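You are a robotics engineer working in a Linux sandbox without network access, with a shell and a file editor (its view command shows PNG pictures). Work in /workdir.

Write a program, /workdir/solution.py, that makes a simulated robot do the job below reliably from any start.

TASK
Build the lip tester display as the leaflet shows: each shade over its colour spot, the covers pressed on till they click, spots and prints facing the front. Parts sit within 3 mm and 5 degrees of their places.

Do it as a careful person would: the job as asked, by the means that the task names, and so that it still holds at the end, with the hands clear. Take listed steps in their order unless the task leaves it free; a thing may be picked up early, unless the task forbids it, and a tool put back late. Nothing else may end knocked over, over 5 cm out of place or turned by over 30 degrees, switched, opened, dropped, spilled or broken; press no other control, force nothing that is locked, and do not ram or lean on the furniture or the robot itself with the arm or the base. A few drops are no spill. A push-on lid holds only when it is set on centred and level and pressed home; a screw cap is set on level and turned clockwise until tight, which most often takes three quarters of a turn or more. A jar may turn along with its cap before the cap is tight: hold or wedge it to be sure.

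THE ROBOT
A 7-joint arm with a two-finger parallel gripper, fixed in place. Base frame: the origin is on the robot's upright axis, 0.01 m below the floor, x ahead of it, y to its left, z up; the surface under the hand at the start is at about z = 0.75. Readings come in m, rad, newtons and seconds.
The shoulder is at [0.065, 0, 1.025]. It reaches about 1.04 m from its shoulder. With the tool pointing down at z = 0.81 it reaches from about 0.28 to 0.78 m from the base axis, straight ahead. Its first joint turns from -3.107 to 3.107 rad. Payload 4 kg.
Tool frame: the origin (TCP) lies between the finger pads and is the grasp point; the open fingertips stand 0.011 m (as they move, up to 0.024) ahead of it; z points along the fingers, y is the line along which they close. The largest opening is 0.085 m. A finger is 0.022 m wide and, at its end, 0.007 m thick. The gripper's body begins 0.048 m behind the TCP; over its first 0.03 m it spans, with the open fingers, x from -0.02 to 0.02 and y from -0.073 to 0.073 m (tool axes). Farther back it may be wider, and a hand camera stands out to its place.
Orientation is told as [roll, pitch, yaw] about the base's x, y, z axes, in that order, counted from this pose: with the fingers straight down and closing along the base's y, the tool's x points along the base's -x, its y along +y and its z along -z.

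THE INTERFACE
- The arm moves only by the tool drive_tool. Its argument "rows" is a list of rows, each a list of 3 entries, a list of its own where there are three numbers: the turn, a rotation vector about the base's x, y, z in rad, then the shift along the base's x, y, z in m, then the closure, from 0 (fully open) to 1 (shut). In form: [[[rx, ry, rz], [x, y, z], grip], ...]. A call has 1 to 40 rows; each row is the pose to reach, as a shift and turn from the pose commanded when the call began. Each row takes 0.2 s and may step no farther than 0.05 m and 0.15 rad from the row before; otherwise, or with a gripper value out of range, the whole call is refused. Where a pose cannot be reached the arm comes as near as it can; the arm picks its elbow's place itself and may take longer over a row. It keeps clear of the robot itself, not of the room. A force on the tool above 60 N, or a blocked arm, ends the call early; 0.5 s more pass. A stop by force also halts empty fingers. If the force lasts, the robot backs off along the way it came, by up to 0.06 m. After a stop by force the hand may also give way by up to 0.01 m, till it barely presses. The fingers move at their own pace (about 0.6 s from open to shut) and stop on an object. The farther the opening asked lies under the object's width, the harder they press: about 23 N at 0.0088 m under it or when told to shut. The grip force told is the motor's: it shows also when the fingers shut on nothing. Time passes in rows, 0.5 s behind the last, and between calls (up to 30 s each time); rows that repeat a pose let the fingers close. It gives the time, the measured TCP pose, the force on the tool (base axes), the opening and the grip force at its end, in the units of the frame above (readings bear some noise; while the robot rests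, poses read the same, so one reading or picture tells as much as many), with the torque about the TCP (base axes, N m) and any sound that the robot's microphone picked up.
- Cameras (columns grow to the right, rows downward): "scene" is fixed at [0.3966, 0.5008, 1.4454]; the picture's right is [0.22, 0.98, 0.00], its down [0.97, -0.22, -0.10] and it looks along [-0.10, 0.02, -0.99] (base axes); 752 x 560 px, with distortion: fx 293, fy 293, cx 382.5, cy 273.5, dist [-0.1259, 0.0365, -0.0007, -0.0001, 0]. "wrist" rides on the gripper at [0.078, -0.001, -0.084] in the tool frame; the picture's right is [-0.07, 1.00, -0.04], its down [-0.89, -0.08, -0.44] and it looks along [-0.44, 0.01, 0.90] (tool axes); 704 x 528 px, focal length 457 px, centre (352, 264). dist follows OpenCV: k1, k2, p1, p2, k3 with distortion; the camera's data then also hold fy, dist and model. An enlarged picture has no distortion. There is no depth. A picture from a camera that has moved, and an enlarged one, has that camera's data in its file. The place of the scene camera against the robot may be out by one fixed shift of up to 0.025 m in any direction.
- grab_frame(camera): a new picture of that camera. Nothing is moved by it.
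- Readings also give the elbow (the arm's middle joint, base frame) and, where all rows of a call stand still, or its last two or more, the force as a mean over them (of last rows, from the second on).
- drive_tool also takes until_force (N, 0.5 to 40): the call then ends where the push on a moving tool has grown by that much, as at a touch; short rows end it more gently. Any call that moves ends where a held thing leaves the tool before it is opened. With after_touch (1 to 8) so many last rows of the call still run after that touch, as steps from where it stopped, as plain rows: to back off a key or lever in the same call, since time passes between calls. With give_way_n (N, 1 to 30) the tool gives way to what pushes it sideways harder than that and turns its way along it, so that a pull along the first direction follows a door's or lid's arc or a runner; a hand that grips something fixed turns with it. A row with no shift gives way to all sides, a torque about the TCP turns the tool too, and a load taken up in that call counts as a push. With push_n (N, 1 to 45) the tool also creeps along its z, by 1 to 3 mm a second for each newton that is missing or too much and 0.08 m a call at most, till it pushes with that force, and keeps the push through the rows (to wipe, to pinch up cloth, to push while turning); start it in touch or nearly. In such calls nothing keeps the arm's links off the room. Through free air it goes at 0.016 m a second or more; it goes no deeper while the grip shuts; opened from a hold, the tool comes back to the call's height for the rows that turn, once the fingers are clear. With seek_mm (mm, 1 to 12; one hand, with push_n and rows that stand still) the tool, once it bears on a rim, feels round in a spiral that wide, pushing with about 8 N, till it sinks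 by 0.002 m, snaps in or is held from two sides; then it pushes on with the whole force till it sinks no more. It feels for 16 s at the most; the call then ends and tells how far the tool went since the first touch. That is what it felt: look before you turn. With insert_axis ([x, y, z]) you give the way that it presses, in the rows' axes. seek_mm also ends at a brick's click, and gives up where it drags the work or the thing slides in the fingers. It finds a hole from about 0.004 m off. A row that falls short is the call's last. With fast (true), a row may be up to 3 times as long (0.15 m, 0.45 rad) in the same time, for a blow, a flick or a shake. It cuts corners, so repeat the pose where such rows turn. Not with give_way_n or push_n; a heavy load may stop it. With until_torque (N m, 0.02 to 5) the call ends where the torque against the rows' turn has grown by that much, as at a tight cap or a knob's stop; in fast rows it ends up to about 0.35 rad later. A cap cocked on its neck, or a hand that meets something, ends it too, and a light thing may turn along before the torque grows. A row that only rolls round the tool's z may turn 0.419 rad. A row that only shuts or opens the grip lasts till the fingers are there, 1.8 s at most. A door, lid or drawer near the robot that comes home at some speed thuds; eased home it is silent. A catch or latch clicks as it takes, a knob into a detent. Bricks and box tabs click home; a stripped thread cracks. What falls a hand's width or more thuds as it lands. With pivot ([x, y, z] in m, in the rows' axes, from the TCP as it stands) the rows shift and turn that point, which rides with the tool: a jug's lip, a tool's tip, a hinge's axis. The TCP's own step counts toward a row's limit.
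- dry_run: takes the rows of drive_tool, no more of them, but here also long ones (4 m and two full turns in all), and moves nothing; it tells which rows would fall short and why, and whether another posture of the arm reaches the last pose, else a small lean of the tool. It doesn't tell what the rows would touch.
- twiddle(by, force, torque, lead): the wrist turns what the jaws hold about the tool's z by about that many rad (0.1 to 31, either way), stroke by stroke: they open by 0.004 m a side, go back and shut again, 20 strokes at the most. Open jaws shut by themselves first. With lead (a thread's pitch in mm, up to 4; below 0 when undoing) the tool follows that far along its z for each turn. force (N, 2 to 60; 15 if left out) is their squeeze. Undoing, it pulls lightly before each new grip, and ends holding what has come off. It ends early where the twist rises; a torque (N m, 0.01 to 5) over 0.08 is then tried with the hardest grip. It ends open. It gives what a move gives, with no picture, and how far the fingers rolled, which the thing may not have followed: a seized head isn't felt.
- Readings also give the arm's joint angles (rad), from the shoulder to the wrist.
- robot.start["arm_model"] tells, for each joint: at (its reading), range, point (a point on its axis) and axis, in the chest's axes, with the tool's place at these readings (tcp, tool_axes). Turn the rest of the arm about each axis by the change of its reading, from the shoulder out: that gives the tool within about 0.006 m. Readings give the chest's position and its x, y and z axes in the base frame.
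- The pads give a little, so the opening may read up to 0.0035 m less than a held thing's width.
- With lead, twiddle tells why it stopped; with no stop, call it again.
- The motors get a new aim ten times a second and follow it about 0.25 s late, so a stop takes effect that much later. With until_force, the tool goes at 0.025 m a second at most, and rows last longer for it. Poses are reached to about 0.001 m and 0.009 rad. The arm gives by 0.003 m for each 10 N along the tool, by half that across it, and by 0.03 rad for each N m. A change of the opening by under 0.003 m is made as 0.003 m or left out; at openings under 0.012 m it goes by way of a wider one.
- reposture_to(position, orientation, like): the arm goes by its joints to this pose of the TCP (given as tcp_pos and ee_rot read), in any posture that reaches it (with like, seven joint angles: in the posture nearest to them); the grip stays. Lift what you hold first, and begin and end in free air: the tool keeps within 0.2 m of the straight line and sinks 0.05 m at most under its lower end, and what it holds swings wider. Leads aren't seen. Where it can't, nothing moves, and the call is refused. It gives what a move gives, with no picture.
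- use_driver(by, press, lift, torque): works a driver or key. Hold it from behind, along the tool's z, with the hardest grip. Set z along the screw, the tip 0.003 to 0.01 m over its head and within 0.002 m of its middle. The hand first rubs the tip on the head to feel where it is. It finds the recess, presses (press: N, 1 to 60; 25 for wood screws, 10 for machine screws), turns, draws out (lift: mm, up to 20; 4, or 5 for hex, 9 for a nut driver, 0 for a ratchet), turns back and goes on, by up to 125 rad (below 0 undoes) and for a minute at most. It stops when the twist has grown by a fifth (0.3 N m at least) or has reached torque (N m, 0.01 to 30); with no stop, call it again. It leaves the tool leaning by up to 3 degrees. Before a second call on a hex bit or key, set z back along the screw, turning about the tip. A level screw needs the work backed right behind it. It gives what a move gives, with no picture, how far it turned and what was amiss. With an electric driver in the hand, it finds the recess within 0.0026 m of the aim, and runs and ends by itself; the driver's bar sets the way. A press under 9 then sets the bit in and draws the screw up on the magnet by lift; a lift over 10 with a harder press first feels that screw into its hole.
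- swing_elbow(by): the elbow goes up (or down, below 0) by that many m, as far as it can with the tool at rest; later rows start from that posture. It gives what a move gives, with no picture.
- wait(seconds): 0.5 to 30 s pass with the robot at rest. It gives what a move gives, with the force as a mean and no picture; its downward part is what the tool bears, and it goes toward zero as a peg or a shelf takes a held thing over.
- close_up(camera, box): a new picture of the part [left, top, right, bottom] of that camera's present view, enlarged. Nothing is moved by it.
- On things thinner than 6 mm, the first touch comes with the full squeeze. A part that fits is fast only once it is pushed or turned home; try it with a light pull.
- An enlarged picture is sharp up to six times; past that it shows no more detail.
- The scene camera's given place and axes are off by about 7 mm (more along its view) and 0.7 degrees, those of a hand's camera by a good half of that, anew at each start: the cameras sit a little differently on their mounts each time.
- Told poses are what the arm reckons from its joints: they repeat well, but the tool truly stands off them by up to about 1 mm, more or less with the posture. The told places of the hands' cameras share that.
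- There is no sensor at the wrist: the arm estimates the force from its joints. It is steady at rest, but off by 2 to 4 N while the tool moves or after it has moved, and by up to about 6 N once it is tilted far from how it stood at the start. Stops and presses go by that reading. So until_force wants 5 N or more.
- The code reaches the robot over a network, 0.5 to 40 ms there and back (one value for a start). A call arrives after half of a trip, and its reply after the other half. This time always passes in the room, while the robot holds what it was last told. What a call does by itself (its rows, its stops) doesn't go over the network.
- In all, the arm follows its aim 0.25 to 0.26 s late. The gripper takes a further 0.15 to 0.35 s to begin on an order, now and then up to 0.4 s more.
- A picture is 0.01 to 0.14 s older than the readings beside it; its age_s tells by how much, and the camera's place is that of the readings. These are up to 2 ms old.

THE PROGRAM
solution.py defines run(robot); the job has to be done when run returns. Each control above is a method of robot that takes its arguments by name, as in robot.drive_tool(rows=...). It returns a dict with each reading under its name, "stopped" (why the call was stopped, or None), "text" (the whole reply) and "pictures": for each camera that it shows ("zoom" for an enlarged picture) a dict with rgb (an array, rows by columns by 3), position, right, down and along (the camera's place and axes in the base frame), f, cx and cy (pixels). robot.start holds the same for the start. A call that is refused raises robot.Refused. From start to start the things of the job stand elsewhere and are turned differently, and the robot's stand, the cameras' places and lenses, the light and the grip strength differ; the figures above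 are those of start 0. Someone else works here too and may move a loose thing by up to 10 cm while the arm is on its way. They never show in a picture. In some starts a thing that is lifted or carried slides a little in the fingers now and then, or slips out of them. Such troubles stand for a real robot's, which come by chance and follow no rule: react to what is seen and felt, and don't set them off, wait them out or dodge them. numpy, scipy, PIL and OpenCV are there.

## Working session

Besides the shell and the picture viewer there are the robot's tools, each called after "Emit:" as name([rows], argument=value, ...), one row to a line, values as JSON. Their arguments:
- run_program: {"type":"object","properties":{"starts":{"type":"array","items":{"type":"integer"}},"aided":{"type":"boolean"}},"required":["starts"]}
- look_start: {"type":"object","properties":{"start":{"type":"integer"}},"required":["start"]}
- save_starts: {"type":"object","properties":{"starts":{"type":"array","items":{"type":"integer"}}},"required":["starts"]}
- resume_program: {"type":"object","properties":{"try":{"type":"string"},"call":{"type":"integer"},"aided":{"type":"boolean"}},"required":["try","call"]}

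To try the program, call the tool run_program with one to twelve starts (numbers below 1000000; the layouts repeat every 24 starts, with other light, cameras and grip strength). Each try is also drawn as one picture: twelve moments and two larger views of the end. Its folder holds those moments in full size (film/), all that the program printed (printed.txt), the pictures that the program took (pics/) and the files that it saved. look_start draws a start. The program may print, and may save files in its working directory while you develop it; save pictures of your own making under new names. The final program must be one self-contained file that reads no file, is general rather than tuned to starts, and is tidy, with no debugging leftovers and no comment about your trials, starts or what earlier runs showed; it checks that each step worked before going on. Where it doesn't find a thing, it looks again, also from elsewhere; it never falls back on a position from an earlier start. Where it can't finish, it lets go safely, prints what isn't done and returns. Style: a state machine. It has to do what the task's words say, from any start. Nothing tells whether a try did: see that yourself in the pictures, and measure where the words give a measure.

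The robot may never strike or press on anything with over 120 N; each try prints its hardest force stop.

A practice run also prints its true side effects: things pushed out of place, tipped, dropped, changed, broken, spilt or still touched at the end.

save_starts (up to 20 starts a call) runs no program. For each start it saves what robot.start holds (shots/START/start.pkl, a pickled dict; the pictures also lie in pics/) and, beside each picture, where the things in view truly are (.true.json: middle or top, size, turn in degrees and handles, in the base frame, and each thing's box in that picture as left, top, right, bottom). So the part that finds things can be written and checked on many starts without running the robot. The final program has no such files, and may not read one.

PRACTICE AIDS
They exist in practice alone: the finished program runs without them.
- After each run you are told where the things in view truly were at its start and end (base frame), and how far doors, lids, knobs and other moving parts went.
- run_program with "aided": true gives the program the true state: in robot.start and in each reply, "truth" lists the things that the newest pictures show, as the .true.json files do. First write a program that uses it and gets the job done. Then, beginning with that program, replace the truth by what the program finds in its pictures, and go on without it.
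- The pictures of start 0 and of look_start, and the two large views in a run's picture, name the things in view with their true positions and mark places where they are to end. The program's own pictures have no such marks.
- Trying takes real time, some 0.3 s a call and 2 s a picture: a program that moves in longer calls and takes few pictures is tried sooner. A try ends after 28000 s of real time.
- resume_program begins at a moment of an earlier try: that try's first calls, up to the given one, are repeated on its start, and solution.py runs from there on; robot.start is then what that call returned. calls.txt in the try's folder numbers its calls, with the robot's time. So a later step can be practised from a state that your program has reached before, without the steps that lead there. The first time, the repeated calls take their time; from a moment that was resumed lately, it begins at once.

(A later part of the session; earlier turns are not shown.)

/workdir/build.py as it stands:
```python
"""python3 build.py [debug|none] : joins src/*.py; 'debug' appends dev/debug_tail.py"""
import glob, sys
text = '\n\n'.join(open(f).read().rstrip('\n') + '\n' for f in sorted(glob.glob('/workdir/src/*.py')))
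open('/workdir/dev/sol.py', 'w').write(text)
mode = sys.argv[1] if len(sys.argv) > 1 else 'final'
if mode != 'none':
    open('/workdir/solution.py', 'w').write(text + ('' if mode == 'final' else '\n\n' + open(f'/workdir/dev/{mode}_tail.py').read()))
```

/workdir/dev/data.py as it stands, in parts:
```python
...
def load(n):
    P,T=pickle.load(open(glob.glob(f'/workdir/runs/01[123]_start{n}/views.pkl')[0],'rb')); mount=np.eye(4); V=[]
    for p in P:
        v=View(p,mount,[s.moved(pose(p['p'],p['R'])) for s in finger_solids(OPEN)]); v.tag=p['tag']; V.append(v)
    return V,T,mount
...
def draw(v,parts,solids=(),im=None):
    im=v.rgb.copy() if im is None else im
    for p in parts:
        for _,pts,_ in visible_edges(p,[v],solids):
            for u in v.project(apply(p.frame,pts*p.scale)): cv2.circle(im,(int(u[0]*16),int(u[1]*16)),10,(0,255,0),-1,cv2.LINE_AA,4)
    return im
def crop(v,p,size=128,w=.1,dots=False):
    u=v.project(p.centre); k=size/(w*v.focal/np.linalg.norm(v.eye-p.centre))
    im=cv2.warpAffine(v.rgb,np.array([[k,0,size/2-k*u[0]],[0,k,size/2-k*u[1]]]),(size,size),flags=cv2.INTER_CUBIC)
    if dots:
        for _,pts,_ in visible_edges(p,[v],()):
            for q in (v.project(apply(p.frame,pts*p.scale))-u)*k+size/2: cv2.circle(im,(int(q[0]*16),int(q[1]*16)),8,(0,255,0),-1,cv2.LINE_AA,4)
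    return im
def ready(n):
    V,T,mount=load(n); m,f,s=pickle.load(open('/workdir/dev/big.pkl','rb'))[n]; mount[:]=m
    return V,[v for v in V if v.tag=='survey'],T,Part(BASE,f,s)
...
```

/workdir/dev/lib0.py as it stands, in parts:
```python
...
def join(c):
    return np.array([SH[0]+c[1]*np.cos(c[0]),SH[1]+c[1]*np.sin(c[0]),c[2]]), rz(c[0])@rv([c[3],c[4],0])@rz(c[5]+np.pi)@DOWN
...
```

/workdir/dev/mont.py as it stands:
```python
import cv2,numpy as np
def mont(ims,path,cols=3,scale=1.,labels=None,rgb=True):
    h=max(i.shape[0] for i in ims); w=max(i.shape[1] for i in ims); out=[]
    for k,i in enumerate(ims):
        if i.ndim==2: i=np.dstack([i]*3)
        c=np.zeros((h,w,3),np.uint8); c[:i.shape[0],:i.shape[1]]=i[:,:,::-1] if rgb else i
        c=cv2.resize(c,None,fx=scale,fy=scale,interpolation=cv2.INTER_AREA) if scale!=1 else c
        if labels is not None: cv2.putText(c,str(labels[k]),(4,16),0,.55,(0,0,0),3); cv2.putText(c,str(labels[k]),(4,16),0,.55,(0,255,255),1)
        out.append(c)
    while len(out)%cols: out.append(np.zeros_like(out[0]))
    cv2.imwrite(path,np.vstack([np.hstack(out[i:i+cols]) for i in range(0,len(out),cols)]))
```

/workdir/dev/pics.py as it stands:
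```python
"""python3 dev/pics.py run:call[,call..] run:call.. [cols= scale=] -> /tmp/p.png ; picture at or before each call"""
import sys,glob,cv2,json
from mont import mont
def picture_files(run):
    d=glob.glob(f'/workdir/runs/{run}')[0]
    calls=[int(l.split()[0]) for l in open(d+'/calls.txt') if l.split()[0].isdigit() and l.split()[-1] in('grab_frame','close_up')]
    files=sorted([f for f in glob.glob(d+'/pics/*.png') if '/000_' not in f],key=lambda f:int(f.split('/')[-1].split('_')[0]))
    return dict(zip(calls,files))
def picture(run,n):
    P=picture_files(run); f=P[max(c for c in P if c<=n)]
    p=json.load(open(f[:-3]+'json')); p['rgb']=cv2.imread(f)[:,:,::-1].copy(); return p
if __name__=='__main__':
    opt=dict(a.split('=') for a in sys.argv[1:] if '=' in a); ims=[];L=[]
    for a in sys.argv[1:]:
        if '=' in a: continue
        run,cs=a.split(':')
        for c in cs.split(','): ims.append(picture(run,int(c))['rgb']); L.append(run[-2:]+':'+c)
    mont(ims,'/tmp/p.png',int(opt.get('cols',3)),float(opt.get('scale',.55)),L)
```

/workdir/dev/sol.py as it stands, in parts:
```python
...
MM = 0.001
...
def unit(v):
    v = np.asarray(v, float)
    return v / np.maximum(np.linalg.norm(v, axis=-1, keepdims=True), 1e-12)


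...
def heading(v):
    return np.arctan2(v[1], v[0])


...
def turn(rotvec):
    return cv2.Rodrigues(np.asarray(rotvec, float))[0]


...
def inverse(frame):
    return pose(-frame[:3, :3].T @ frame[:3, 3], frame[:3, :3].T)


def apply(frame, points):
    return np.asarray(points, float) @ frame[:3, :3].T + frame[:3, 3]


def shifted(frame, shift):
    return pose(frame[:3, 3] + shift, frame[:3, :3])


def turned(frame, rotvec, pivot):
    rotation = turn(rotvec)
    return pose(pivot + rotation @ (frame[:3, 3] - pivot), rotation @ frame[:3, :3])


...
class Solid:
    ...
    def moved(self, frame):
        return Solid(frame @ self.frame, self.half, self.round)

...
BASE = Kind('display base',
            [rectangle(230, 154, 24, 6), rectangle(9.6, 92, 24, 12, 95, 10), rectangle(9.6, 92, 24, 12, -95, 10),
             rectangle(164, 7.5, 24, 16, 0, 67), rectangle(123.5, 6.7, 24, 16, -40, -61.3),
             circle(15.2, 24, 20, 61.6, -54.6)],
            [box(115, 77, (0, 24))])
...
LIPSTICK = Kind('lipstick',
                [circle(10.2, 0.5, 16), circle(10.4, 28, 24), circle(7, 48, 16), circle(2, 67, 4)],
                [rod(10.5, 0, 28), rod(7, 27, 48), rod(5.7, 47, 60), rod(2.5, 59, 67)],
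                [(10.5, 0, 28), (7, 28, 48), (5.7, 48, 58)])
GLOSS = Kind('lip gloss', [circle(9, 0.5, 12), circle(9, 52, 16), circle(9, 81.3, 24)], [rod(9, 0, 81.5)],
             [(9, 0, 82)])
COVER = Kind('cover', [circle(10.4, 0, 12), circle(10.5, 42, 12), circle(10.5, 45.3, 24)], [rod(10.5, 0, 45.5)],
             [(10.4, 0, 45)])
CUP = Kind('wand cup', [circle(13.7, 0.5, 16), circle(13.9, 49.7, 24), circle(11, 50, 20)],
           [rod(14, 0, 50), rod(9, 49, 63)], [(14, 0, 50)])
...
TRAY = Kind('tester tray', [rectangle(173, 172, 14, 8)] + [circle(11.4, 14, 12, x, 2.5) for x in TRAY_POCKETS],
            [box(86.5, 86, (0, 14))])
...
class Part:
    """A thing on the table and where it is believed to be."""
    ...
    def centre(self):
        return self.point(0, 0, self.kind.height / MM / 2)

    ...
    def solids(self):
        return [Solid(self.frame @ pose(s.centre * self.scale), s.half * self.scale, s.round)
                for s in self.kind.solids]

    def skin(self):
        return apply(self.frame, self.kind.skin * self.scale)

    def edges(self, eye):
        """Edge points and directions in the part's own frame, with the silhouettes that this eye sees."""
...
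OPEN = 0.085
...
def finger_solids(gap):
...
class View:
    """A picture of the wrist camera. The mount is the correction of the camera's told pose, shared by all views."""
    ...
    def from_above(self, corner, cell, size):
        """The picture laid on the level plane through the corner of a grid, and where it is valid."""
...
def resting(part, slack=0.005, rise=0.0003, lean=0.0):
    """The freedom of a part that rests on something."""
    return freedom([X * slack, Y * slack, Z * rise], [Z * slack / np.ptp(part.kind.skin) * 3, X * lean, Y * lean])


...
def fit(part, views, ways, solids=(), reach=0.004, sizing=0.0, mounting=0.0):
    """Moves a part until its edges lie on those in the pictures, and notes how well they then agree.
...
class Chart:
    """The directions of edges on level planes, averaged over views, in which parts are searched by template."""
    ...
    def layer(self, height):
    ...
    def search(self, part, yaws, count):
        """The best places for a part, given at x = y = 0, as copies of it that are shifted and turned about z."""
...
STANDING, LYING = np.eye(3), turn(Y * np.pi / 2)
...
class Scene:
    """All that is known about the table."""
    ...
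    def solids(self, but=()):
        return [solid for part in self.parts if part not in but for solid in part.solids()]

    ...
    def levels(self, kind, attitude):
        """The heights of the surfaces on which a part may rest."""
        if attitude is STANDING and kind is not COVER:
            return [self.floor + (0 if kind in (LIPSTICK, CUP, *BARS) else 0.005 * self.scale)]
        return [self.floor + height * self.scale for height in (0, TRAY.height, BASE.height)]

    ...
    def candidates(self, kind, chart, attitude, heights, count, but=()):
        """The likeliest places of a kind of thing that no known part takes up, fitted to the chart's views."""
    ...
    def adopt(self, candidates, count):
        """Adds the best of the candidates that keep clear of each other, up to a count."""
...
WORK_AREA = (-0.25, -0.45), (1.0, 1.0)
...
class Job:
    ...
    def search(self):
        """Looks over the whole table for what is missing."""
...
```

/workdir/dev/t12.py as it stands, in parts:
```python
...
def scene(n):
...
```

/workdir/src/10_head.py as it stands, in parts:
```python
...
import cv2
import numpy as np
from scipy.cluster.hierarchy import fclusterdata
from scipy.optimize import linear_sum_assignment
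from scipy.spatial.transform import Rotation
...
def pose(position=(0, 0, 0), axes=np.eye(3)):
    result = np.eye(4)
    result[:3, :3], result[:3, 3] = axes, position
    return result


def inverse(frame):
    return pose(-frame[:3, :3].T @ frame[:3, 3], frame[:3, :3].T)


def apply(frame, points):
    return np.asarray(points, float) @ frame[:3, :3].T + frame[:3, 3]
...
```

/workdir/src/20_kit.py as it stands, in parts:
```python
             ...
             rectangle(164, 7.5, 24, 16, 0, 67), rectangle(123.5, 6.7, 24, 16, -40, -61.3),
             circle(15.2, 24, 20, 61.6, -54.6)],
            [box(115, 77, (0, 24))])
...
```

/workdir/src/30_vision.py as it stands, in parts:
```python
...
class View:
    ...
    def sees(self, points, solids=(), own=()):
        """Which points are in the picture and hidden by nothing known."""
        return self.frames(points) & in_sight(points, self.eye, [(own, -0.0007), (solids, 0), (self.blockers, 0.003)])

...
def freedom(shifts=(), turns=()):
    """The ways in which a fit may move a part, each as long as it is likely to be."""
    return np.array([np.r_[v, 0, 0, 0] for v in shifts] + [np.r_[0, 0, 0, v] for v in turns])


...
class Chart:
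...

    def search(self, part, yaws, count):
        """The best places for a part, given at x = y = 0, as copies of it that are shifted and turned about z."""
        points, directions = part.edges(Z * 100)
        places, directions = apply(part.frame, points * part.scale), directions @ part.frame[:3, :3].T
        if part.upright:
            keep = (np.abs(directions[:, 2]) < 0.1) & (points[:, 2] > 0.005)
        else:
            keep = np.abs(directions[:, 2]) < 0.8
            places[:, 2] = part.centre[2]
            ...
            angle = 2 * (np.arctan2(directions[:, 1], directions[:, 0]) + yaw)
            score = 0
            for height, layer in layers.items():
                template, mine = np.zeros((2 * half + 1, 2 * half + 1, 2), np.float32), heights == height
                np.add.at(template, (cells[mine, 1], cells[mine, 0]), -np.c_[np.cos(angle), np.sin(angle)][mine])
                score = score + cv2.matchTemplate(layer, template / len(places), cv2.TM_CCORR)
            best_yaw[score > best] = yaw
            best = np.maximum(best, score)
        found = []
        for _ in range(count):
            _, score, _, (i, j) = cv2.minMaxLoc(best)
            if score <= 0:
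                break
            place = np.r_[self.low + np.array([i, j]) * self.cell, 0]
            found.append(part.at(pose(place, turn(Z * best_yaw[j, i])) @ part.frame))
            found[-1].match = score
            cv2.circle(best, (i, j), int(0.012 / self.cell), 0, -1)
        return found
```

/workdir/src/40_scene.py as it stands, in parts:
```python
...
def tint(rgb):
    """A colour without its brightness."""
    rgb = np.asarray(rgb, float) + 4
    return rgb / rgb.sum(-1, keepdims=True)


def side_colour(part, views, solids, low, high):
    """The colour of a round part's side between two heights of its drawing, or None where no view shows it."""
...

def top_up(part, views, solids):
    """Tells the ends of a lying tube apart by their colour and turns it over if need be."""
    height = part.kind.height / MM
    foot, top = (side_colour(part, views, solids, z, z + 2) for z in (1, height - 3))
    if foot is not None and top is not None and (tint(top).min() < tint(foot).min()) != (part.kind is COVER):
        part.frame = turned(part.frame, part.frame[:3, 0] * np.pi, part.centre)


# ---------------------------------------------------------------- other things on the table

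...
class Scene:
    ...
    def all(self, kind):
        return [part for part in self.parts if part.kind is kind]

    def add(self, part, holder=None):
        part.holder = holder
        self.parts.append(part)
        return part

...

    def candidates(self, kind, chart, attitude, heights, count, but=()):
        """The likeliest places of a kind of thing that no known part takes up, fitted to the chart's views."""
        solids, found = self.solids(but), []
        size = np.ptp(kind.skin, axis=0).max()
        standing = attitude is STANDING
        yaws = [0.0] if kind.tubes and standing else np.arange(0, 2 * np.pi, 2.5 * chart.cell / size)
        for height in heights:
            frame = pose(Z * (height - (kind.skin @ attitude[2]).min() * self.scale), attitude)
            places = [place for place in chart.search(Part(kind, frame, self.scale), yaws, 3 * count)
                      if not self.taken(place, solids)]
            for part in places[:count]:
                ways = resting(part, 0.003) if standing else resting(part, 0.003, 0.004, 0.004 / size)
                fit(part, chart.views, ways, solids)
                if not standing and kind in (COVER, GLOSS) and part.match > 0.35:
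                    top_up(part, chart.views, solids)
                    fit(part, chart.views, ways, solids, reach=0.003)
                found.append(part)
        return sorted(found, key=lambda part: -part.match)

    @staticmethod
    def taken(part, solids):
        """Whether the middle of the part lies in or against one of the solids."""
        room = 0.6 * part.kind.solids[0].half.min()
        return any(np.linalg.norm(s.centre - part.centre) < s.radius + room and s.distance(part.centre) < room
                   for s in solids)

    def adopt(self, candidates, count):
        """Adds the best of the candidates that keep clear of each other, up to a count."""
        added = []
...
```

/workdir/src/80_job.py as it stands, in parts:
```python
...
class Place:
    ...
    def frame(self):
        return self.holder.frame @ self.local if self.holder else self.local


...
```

Emit:
resume_program(try="017_start18", call=706, aided=true)

```text
start 18: the program ran to its end; ended at 1095 s after 11 calls; force stops 0; side effects: lb cup is still touched; picture: runs/019_start18/film.png
truly, at the start (base frame, m): display base middle [0.463, 0.315, 0.762], turned -73.0 degrees; stepped side panel middle [0.384, 0.571, 0.798], turned -166.0 degrees; stepped side panel middle [0.347, 0.562, 0.798], turned 14.0 degrees; lipstick bar middle [0.116, 0.459, 0.759], turned 126.0 degrees; gloss bar middle [0.242, 0.442, 0.759], turned -53.0 degrees; header card middle [0.42, 0.58, 0.853], turned 104.0 degrees; price strip middle [0.312, 0.553, 0.773], turned -76.0 degrees; matt lipstick middle [0.361, 0.194, 0.783], turned 43.0 degrees; matt lipstick middle [0.226, 0.334, 0.783], turned 46.0 degrees; matt lipstick middle [0.624, 0.33, 0.783], turned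 -54.0 degrees; matt lipstick middle [0.619, 0.417, 0.783], turned -172.0 degrees; sealed lip gloss middle [0.641, 0.187, 0.795], turned -126.0 degrees; sealed lip gloss middle [0.658, 0.148, 0.795], turned -149.0 degrees; sealed lip gloss middle [0.674, 0.11, 0.795], turned 80.0 degrees; sealed lip gloss middle [0.69, 0.072, 0.795], turned -155.0 degrees; wand cup middle [0.392, 0.148, 0.781], turned -135.0 degrees
truly, at the end (base frame, m): display base middle [0.463, 0.315, 0.762], turned -73.0 degrees; stepped side panel middle [0.499, 0.229, 0.801], turned -73.0 degrees; stepped side panel middle [0.445, 0.409, 0.801], turned -73.0 degrees; lipstick bar middle [0.449, 0.311, 0.802], turned -74.0 degrees; gloss bar middle [0.492, 0.325, 0.842], turned -73.0 degrees; header card middle [0.42, 0.58, 0.853], turned 104.0 degrees; price strip middle [0.312, 0.553, 0.773], turned -76.0 degrees; matt lipstick middle [0.444, 0.331, 0.831], turned -10.0 degrees; matt lipstick middle [0.455, 0.292, 0.831], turned -44.0 degrees; matt lipstick middle [0.466, 0.254, 0.831], turned -171.0 degrees; sealed lip gloss middle [0.487, 0.344, 0.878], turned -72.0 degrees; sealed lip gloss middle [0.498, 0.306, 0.878], turned 157.0 degrees; sealed lip gloss middle [0.509, 0.268, 0.878], turned -93.0 degrees; wand cup middle [0.433, 0.229, 0.805], turned 172.0 degrees; lipstick cover middle [0.455, 0.292, 0.849], turned -146.0 degrees; lipstick cover middle [0.466, 0.254, 0.849], turned 136.0 degrees
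start [0. 0. 0.] 27.6 [-1.2, 2.9, 1.9] []
    [('display base', [0.463, 0.315, 0.762], 0), ('wand cup', [0.431, 0.228, 0.805], 0)]
push [ 0.7  0.1 -0.1] 27.6 [-2.4, 2.1, 8.4] []
    [('display base', [0.463, 0.315, 0.762], 0), ('wand cup', [0.432, 0.229, 0.805], 0)]
push [1.7 0.2 0. ] 27.6 [-3.4, 1.6, 14.3] []
push [ 1.9  0.2 -0.3] 27.6 [-4.7, 0.1, 19.6] []
push [ 1.9  0.3 -3. ] 27.6 [-1.8, 2.8, 19.5] []
push [ 2.8  0.7 -6.4] 27.6 [-3.2, 0.6, 20.4] []
push [ 2.9  0.6 -8.3] 27.6 [-2.8, 2.5, 20.4] []
push [  3.3   0.8 -11.7] 27.6 [-0.6, 2.4, 20.4] []
    [('display base', [0.463, 0.315, 0.762], 0), ('wand cup', [0.433, 0.229, 0.805], 0)]
```

```bash
cd /workdir/dev && python3 -c "
from mont import *; import glob
F=sorted(glob.glob('../runs/018_start18/pics/*wrist.png'))[-4:]; print(F)
mont([cv2.imread(f) for f in F],'/tmp/p.png',4,.45,rgb=False)
import pickle,numpy as np
C=pickle.load(open('../runs/017_start18/cases.pkl','rb'))
print([float('%.1g'%abs(np.linalg.det(c['closed']['frame'])-1)) for c in C])
"
```

```text
['../runs/018_start18/pics/628_wrist.png', '../runs/018_start18/pics/630_wrist.png', '../runs/018_start18/pics/632_wrist.png', '../runs/018_start18/pics/634_wrist.png']
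[0.0, 4e-16, 1e-15, 1e-15, 2e-16, 9e-16, 6e-16, 4e-16, 1e-15, 1e-15, 7e-16, 9e-16, 0.0, 5e-12, 5e-12, 2e-15, 1e-15, 2e-16, 2e-16]
```

View /tmp/p.png

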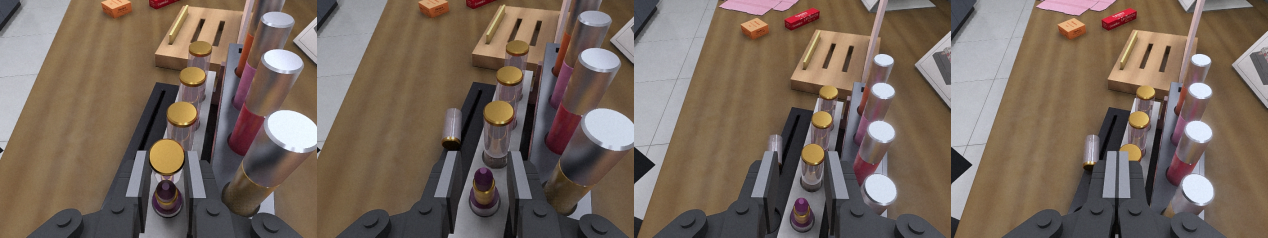

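```bash
cd /workdir/dev && cat > cases.py <<'EOF'
from data import *
import sol
K={k.name:k for k in vars(sol).values() if isinstance(k,Kind)}
def view_of(c,key):
    s=c[key]; p=dict(s['pic']); p['rgb']=cv2.imdecode(p['rgb'],1)
    return View(p,c['mount'],[x.moved(s['tool']) for x in finger_solids(s['gap'])])
def held(c,key): return Part(K[c['kind']],c[key]['tool']@inverse(c['grip']),c['scale'])
def cases(run): return pickle.load(open(f'/workdir/runs/{run}/cases.pkl','rb'))
EOF
cat > t15.py <<'EOF'
from cases import *
c=[c for c in cases('017_start18') if c['now']['n']==573][0]
ims=[crop(view_of(c,k),held(c,k),400,.08,True) for k in('closed','now')]
v=view_of(c,'now'); v.rgb=cv2.imread('../runs/018_start18/pics/628_wrist.png')[:,:,::-1].copy()
ims.append(crop(v,held(c,'now'),400,.08,True))
mont(ims,'/tmp/p.png',3)
EOF
python3 t15.py
```

```text
(no output)
```

View /tmp/p.png

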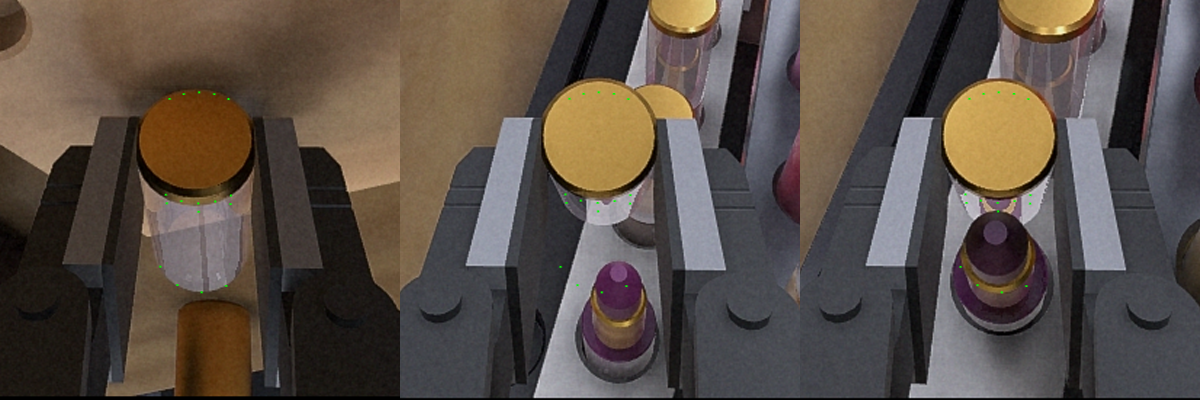

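```bash
cd /workdir && python3 - <<'EOF'
p='src/10_head.py'; s=open(p).read()
s=s.replace('''def inverse(frame):
    return pose(-frame[:3, :3].T @ frame[:3, 3], frame[:3, :3].T)


''','')
s=s.replace("import numpy as np\n","import numpy as np\nfrom numpy.linalg import inv as inverse\n")
open(p,'w').write(s)
for p in ('src/20_kit.py','src/80_job.py'):
    s=open(p).read(); s=s.replace("61.6, -54.6","62, -55"); open(p,'w').write(s)
EOF
python3 build.py none; cd dev; grep -h "cover" ../runs/017_start{3,13,14}/log.txt | awk '$1<130' | cut -c1-80; grep -h look_over ../runs/017_start{3,13,14,18}/log.txt | awk '$1<130'; python3 pics.py 017_start13:72,74,76 017_start3:72,74,76
```

```text
  98  160   refit inspect cover  2 0.92 d [ 0.1 -0.1  0.6] -
  98  160   study cover [ 464.1 -190.5  768.6] None -
 104  168   refit inspect cover lying 3 0.85 d [-0.1 -0.   0.2] -
 104  168   refit inspect cover lying 3 0.86 d [-0.  0. -0.] -
 104  168   study cover [ 482.4 -234.4  757.3] None -
 110  175   refit inspect cover lying 3 0.90 d [ 0.3 -0.1  0.2] -
 110  175   refit inspect cover lying 3 0.88 d [-0.  0. -0.] -
 110  175   study cover [477.5 -36.2 742.9] None -
  96  154   refit inspect cover  2 0.94 d [0.1 0.5 0.3] -
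  96  154   study cover [557.2  16.4 778.1] None -
 100  158   refit inspect cover  2 0.95 d [0.4 0.3 0.7] -
 100  158   study cover [525.4  45.8 778.5] None -
 104  162   refit inspect cover  2 0.96 d [ 0.4 -0.1  0.3] -
 104  162   study cover [594.   -3.4 778. ] None -
 108  166   refit inspect cover  2 0.40 d [0.2 0.  0.1] -
  96  145   refit inspect cover  2 0.93 d [ 0.1 -0.3  0.2] -
  96  145   study cover [369.6 286.  780.2] None -
 100  149   refit inspect cover  2 0.92 d [-0.1 -0.2  0.4] -
 100  149   study cover [404.2 261.  780.4] None -
 104  153   refit inspect cover  2 0.95 d [-0.3 -0.7  0.2] -
 104  153   study cover [464.5 236.5 779.9] None -
 108  156   refit inspect cover  2 0.95 d [0.4 0.2 0.6] -
 108  156   study cover [494.4 254.3 780.4] None -
  78  138   look_over 3 []
  76  133   look_over 3 []
  76  123   look_over 3 []
  76  133   look_over 3 []
```

View /tmp/p.png

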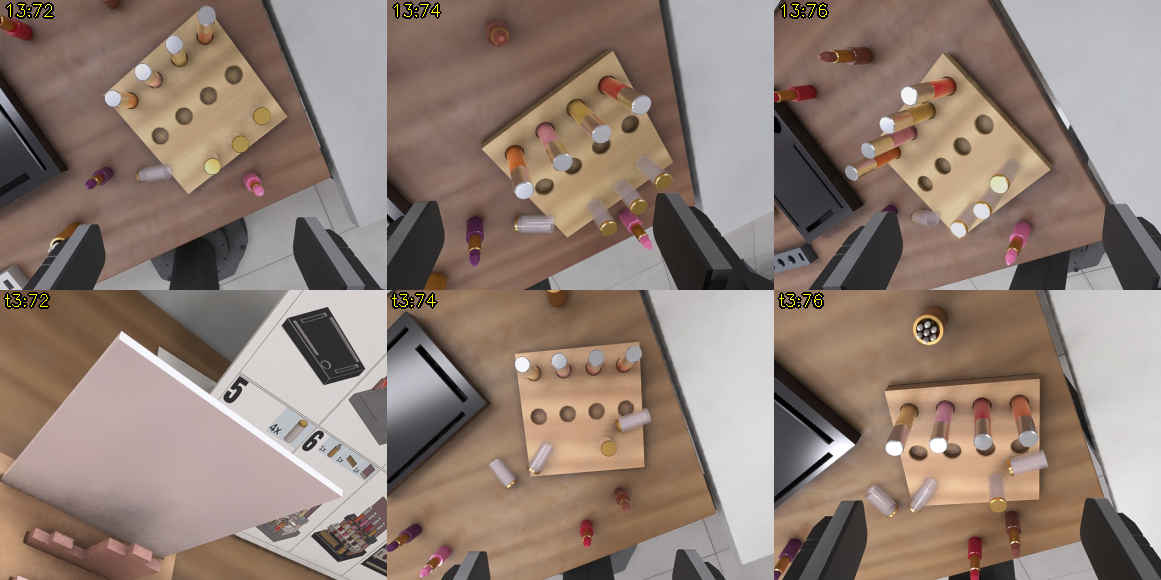

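```bash
cd /workdir/dev && cat > t16.py <<'EOF'
from cases import *
from pics import picture,picture_files
def tray_world(run,calls):
    c=cases(run)[0]; m,s=c['mount'],c['scale']; floor=c['closed']['frame'][2,3]-.005*s
    cam=inverse(c['closed']['tool'])@view_of(c,'closed').told
    def V(n):
        v=View(picture(run,n),m); v.blockers=[x.moved(v.told@inverse(cam)) for x in finger_solids(OPEN)]; return v
    near=[V(n) for n in calls]; far=[V(n) for n in picture_files(run) if 2<n<25]
    sc=Scene(Part(BASE,pose([5,5,floor]),s))
    tray=sc.adopt(sc.candidates(TRAY,Chart(near,*WORK_AREA,.004),STANDING,[floor],3),1)[0]
    sc.adopt(sc.candidates(GLOSS,Chart(near,tray.centre-.2,tray.centre+.2,.002),STANDING,[floor+.005*s],15),4)
    return sc,tray,near,far
if __name__=='__main__':
  for run,calls,at in (('017_start13',(72,74,76),None),('017_start3',(74,76,78),None),('017_start18',(72,74,76),None)):
    sc,tray,near,far=tray_world(run,calls)
    for V in (near,near+far):
      for cell in (.002,.0012):
        t=time.time(); ch=Chart(V,tray.centre-.22,tray.centre+.22,cell)
        C=sum([sc.candidates(COVER,ch,a,sc.levels(COVER,a),15) for a in (STANDING,LYING)],[])
        sol.FOUND=0; A=sc.adopt(C,6); print(run,len(V),cell,' '.join('%d%s(%d,%d,%d)'%(c.match*100,'sl'[not c.upright],*(apply(inverse(tray.frame),c.centre)*1e3)) for c in A),int(time.time()-t))
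        for a in A: sc.parts.remove(a)
EOF
OMP_NUM_THREADS=1 python3 t16.py
```

```text
017_start13 3 0.002 78s(53,-56,37) 74s(13,-67,37) 68s(-30,-67,37) 55l(23,-222,27) 48l(-207,74,9) 47l(-186,70,24) 1
017_start13 3 0.0012 80s(53,-56,37) 74s(13,-67,37) 68s(-30,-67,37) 56l(32,-214,34) 48l(-191,71,16) 47l(-104,-29,21) 3
017_start13 14 0.002 68s(-30,-67,37) 68s(13,-67,37) 67s(53,-56,37) 46s(-165,11,23) 42l(-206,74,13) 42s(-4,-130,23) 3
017_start13 14 0.0012 68s(53,-56,37) 68s(13,-67,37) 68s(-30,-67,37) 44s(-264,-22,23) 42s(-4,-130,23) 36l(-210,74,25) 5
017_start3 3 0.002 80s(-29,48,35) 64l(-66,18,23) 58l(123,78,8) 47s(17,-151,34) 45s(-55,1,21) 42l(-137,180,34) 1
017_start3 3 0.0012 82s(-29,48,35) 63l(-66,18,23) 58l(123,78,8) 45s(22,-151,21) 43s(-55,1,21) 43l(-137,180,34) 6
017_start3 14 0.002 73s(-29,48,35) 57l(-66,18,23) 49l(123,78,9) 35s(17,-151,34) 34l(149,-17,23) 32l(-70,-11,34) 4
017_start3 14 0.0012 75s(-29,48,35) 57l(-66,18,23) 48l(123,78,9) 40s(17,-151,34) 37l(222,-123,16) 33l(-68,0,23) 9
017_start18 3 0.002 80s(-9,50,36) 78s(-51,36,36) 69s(20,61,36) 64l(47,58,25) 52s(125,184,22) 44l(140,14,7) 2
017_start18 3 0.0012 80s(-9,50,36) 78s(-50,36,36) 68s(20,61,36) 66l(47,58,25) 50s(125,184,22) 42l(139,15,8) 4
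017_start18 14 0.002 70s(20,61,36) 68s(-9,50,36) 68s(-51,36,36) 58l(47,58,25) 41s(125,184,22) 41l(-124,225,34) 3
017_start18 14 0.0012 70s(20,61,36) 68s(-51,36,36) 68s(-9,50,36) 41l(49,61,25) 41s(125,184,22) 34l(196,125,32) 5
```

```bash
cd /workdir/dev && cat > t17.py <<'EOF'
from t16 import *
ims=[]
for run,calls in (('017_start13',(72,74,76)),('017_start3',(74,76,78))):
    sc,tray,near,far=tray_world(run,calls)
    ch=Chart(near,tray.centre-.18,tray.centre+.18,.001)
    h=sc.floor+.02
    W=[v.from_above(np.r_[ch.low,h],ch.cell,ch.size) for v in near]
    m=np.median([(w[0]/16)**2-6 for w in W],axis=0).clip(0,255).astype(np.uint8); ims.append(m)
    B=[]
    for t,ok in W:
        b=t[...,2].clip(0,255).astype(np.uint8); B.append(b.astype(float)-cv2.morphologyEx(cv2.medianBlur(b,9),cv2.MORPH_OPEN,cv2.getStructuringElement(cv2.MORPH_ELLIPSE,(31,31))))
    ims.append((np.min(B,0)*5).clip(0,255).astype(np.uint8))
    ims.append((np.linalg.norm(Chart(near,tray.centre-.18,tray.centre+.18,.002).layer(h),axis=2)*255).astype(np.uint8).repeat(2,0).repeat(2,1))
mont(ims,'/tmp/p.png',3)
EOF
OMP_NUM_THREADS=1 python3 t17.py
```

```text
(no output)
```

View /tmp/p.png

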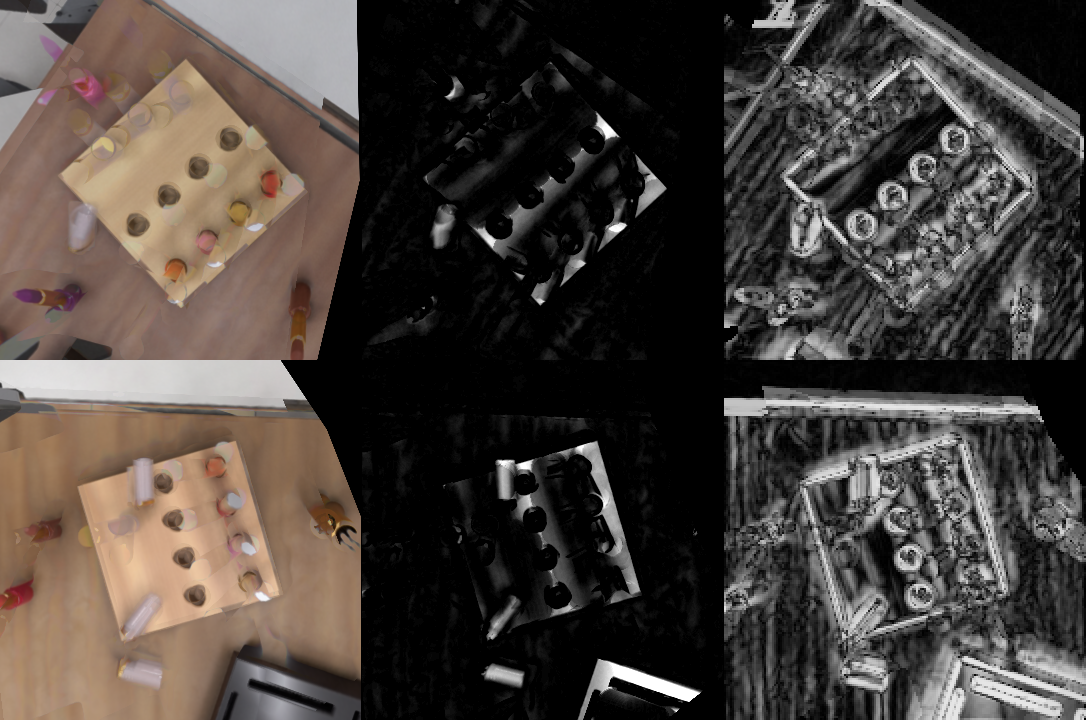

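```bash
cd /workdir/dev && cat > t17.py <<'EOF'
from t16 import *
ims=[]
for run,calls,uv,yaw in (('017_start13',(72,74,76),(82,227),1.85),('017_start3',(74,76,78),(141,257),2.25)):
    sc,tray,near,far=tray_world(run,calls); at=tray.centre[:2]-.18+np.array(uv)*.001
    ch=Chart(near,tray.centre-.22,tray.centre+.22,.002)
    for h in (0,.007,.014):
        C=ch.search(Part(COVER,pose(Z*(sc.floor+h+.0105),LYING),sc.scale),np.arange(0,6.28,.11),100)
        print([(i,round(c.match,2),int(np.linalg.norm(c.centre[:2]-at)*1e3),round(heading(c.axis),1).item()) for i,c in enumerate(C) if np.linalg.norm(c.centre[:2]-at)<.02],round(C[0].match,2))
    R=[]
    for h,lean in ((.007,.33),(.014,0)):
        p=Part(COVER,pose(axes=turn(Z*yaw)@turn(Y*(np.pi/2+lean))),sc.scale); p.frame=shifted(p.frame,np.r_[at,sc.floor+h+.0105]-p.centre); c=p.centre
        for i in range(2): fit(p,near,resting(p,.003,.004,.1),sc.solids()); print(p.match,(p.centre-c)*1e3,p.axis)
        R.append(p)
    p=max(R,key=lambda p:p.match); ims+=[crop(v,p,220,.07,True) for v in near]
mont(ims,'/tmp/p.png',6)
EOF
OMP_NUM_THREADS=1 python3 t17.py
```

```text
[(22, 0.42, 8, -0.6), (70, 0.36, 10, 1.4)] 0.54
[(3, 0.5, 11, -0.7), (27, 0.41, 3, 1.5), (84, 0.34, 8, 1.2), (93, 0.34, 1, -1.6)] 0.61
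[(13, 0.37, 3, 1.6), (20, 0.36, 5, -1.2), (61, 0.31, 3, -1.7)] 0.45
0.7186020849654393 [-1.21  0.58  0.64] [-0.37  0.85 -0.39]
0.7405127472018603 [-1.28  0.57  0.57] [-0.37  0.84 -0.39]
0.4285632217085207 [-0.51 -0.34 -5.22] [-0.28  0.94 -0.19]
0.7022834212883659 [-1.33  0.54 -6.51] [-0.36  0.85 -0.38]
[(22, 0.45, 10, 1.2), (75, 0.38, 12, 2.9), (95, 0.36, 16, 1.5)] 0.59
[(43, 0.41, 10, 2.9), (46, 0.41, 12, 1.2)] 0.63
[(50, 0.36, 13, 3.0)] 0.58
0.5754148395030529 [-0.18 -0.19  4.04] [-0.58  0.79 -0.19]
0.6571856577944312 [ 0.32 -1.25  6.22] [-0.6   0.8  -0.02]
0.6769958512383218 [ 0.32 -1.36 -0.57] [-0.6  0.8  0. ]
0.6645670555393148 [ 0.33 -1.38 -0.55] [-0.6  0.8  0. ]
```

View /tmp/p.png

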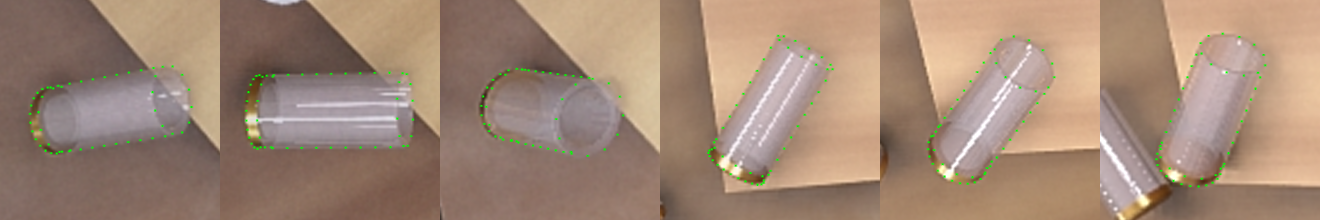

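```bash
cd /workdir && python3 - <<'EOF'
p='src/30_vision.py'; s=open(p).read()
a=s.index("    def search(self, part, yaws, count):")
s=s[:a]+'''    def outline_scores(self, part, yaws):
        """For each yaw, how well the part's level edges fit at each cell."""
        points, directions = part.edges(Z * 100)
        places, directions = apply(part.frame, points * part.scale), directions @ part.frame[:3, :3].T
        keep = (np.abs(directions[:, 2]) < 0.1) & (places[:, 2] > places[:, 2].min() + 0.003 * (part.kind not in FLAT))
        places, directions = places[keep], directions[keep]
        half = int(np.linalg.norm(places[:, :2], axis=1).max() / self.cell) + 2
        heights = places[:, 2].round(4)
        layers = {h: cv2.copyMakeBorder(self.layer(h), *[half] * 4, cv2.BORDER_CONSTANT) for h in set(heights)}
        for yaw in yaws:
            cells = np.round((places @ turn(Z * yaw).T)[:, :2] / self.cell).astype(int) + half
            angle = 2 * (np.arctan2(directions[:, 1], directions[:, 0]) + yaw)
            score = 0
            for height, layer in layers.items():
                template, mine = np.zeros((2 * half + 1, 2 * half + 1, 2), np.float32), heights == height
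                np.add.at(template, (cells[mine, 1], cells[mine, 0]), -np.c_[np.cos(angle), np.sin(angle)][mine])
                score = score + cv2.matchTemplate(layer, template / len(places), cv2.TM_CCORR)
            yield score

    def stripe_scores(self, part, yaws):
        """For each yaw, how far a patch the size of the lying tube stands out in colour from all round it."""
        tones, valid = zip(*(view.from_above(np.r_[self.low, part.centre[2]], self.cell, self.size) for view in self.views))
        tones = sum(t * v[..., None] for t, v in zip(tones, valid)) / np.maximum(sum(valid), 1)[..., None]
        tones -= 0.8 * tones.mean(2, keepdims=True)
        length, radius = np.array([part.kind.height / 2, part.kind.solids[0].half[0]]) * part.scale / self.cell
        half = int(length + 2 * radius)
        y, x = np.mgrid[-half:half + 1, -half:half + 1]
        for yaw in yaws:
            along, across = (x * np.cos(yaw) + y * np.sin(yaw)) / length, (y * np.cos(yaw) - x * np.sin(yaw)) / radius
            middle = (np.abs(along) < 0.8) & (np.abs(across) < 0.8)
            around = [(np.abs(along) < 0.8) & (np.abs(across - side) < 0.35) for side in (-1.45, 1.45)]
            around += [(np.abs(along - side) < 0.15) & (np.abs(across) < 0.8) for side in (-1.15, 1.15)]
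            a, b, c, d = (np.linalg.norm(cv2.filter2D(tones, -1, middle / middle.sum() - patch / patch.sum()), axis=2)
                          for patch in around)
            yield (a * b * c * d * np.minimum(a, b)) ** 0.2

    def search(self, part, yaws, count):
        """The best places for a part whose middle is at x = y = 0, as copies of it, shifted and turned about z."""
        best, best_yaw = np.zeros(self.size[::-1], np.float32), np.zeros(self.size[::-1])
        scores = self.stripe_scores if part.kind.tubes and not part.upright else self.outline_scores
        for yaw, score in zip(yaws, scores(part, yaws)):
            best_yaw[score > best] = yaw
            best = np.maximum(best, score)
'''+s[s.index("        found = []\n        for _ in range(count):"):]
s=s.replace("(places[:, 2] > places[:, 2].min() + 0.003 * (part.kind not in FLAT))","(places[:, 2] > part.skin()[:, 2].min() + 0.003)")
open(p,'w').write(s)
p='src/40_scene.py'; s=open(p).read()
a=s.index("    def candidates("); b=s.index("    @staticmethod\n    def taken")
s=s[:a]+'''    def candidates(self, kind, chart, attitude, heights, count):
        """The likeliest places of a kind of thing that no known part takes up, fitted to the chart's views."""
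        solids, found = self.solids(), []
        size, standing = np.ptp(kind.skin, axis=0).max(), attitude is STANDING
        yaws = np.arange(0, 2 * np.pi, 2.5 * chart.cell / size)
        if kind.tubes:
            yaws = [0.0] if standing else np.radians(np.arange(0, 180, 12))
        for height in heights:
            model = Part(kind, pose(axes=attitude), self.scale)
            model.frame[:3, 3] = np.r_[-model.centre[:2], height - model.skin()[:, 2].min()]
            places = [place for place in chart.search(model, yaws, 3 * count) if not self.taken(place, solids)]
            found += [fit(part, chart.views, resting(part, 0.003), solids) if standing else fit_lying(part, chart.views, solids)
                      for part in places[:count]]
        return sorted(found, key=lambda part: -part.match)

'''+s[b:]
a=s.index("def top_up("); b=s.index("# ---------------------------------------------------------------- other things")
s=s[:a]+'''def fit_lying(part, views, solids):
    """A copy of a lying part, fitted with all freedom. Of a tube's two ends, shape or colour tells the top."""
    ways, height = resting(part, 0.003, 0.004, 0.1), part.kind.height / MM

    def turned_over(tube):
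        return tube.at(turned(tube.frame, tube.frame[:3, 0] * np.pi, tube.centre))

    trials = [part.at(part.frame)] + [turned_over(part)] * (part.kind in (LIPSTICK, CUP))
    part = max((fit(trial, views, ways, solids, 0.006) for trial in trials), key=lambda trial: trial.match)
    if part.match < 0.3:
        return part
    if part.kind in (COVER, GLOSS):
        fit(part, views, ways, solids)
        foot, top = (side_colour(part, views, solids, z, z + 2) for z in (1, height - 3))
        if foot is not None and top is not None and (tint(top).min() < tint(foot).min()) != (part.kind is COVER):
            part = turned_over(part)
    return fit(part, views, ways, solids, 0.003)


'''+s[b:]
open(p,'w').write(s)
EOF
python3 build.py none; cd dev; sed -i 's/for cell in (.002,.0012)/for cell in (.002,)/' t16.py; export OMP_NUM_THREADS=1; python3 t16.py
cat > t18.py <<'EOF'
from t12 import *
for n in map(int,sys.argv[1:]):
    V,S,T,b=ready(n); sc=scene(n); sc.parts=[p for p in sc.parts if p.kind is not COVER]; tray=sc.all(TRAY)[0]; t=time.time()
    ch=Chart(V,tray.centre-.25,tray.centre+.25,.002)
    C=sum([sc.candidates(COVER,ch,a,sc.levels(COVER,a)[:2],12) for a in (STANDING,LYING)],[])
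    sol.FOUND=0; A=sc.adopt(C,6); print(n-24,' '.join('%d%s'%(c.match*100,'sl'[not c.upright]) for c in A),int(time.time()-t),end=' | ')
    pickle.dump([(c.frame,c.match) for c in A],open(f'/tmp/cov{n}.pkl','wb'))
    v=max(V,key=lambda v:v.sees(tray.skin()).mean()+unit(v.eye-tray.centre)[2]); im=draw(v,A[:4]); v.rgb=im
    cv2.imwrite(f'/tmp/cov{n}.png',crop(v,tray,200,.36)[:,:,::-1])
EOF
python3 t18.py $(seq 24 35) > /tmp/a & python3 t18.py $(seq 36 47) > /tmp/b; wait; cat /tmp/a /tmp/b; python3 -c "
from mont import *
mont([cv2.imread(f'/tmp/cov{n}.png') for n in range(24,48)],'/tmp/p.png',6,labels=range(24),rgb=False)"
```

```text
017_start13 3 0.002 78s(53,-56,37) 74s(13,-67,37) 68s(-30,-67,37) 39s(1,179,37) 38s(58,1,23) 35s(-4,-126,37) 3
017_start13 14 0.002 68s(-30,-67,37) 68s(13,-67,37) 67s(53,-56,37) 62l(-105,-31,18) 46s(-165,11,23) 42s(-4,-130,23) 6
017_start3 3 0.002 80s(-29,48,35) 47s(17,-151,34) 45s(-55,1,21) 38s(-75,-1,21) 34s(0,-56,34) 33s(18,1,21) 3
017_start3 14 0.002 73s(-29,48,35) 59l(62,58,23) 57l(-66,18,23) 48l(123,78,9) 35s(17,-151,34) 30s(-55,1,21) 6
017_start18 3 0.002 80s(-9,50,36) 78s(-51,36,36) 69s(20,61,36) 56l(121,-216,37) 52s(125,184,22) 42l(-136,192,27) 3
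017_start18 14 0.002 70s(20,61,36) 68s(-9,50,36) 68s(-51,36,36) 59l(47,58,25) 41s(125,184,22) 26s(181,118,46) 6
0 72s 66s 65s 62s 41l 31s 3 | 1 72s 71s 65s 62l 47s 32s 3 | 2 63s 59s 59s 59s 29s 27s 4 | 3 67s 60l 43l 36l 32s 31s 3 | 4 71s 69l 68s 54l 37l 28s 4 | 5 72s 61s 61s 61s 29l 28s 3 | 6 64l 62s 55s 53s 46s 36l 3 | 7 71s 70s 66l 54l 33s 28s 4 | 8 64s 61l 54l 33s 29s 25l 4 | 9 67s 66s 65l 63s 30s 29s 4 | 10 60s 59s 56s 54l 33s 32l 4 | 11 73s 70s 61s 59l 29s 28s 4 | 12 58s 58l 54s 50s 35s 34s 4 | 13 74s 67s 61s 45l 36s 33l 3 | 14 71s 70s 69s 68s 30s 25s 3 | 15 67l 62s 61l 56s 35s 27s 4 | 16 63s 60l 52l 48l 35s 34s 3 | 17 62s 57s 56l 54s 29s 29s 4 | 18 65s 65s 64s 56l 34l 27l 3 | 19 65s 60s 51s 45l 43s 31s 3 | 20 65s 65s 63s 50l 38s 29s 4 | 21 67s 64s 60s 58s 32l 28s 4 | 22 63s 61s 60l 47s 37s 29s 3 | 23 65s 63s 58s 50l 27s 27s 3 | 
```

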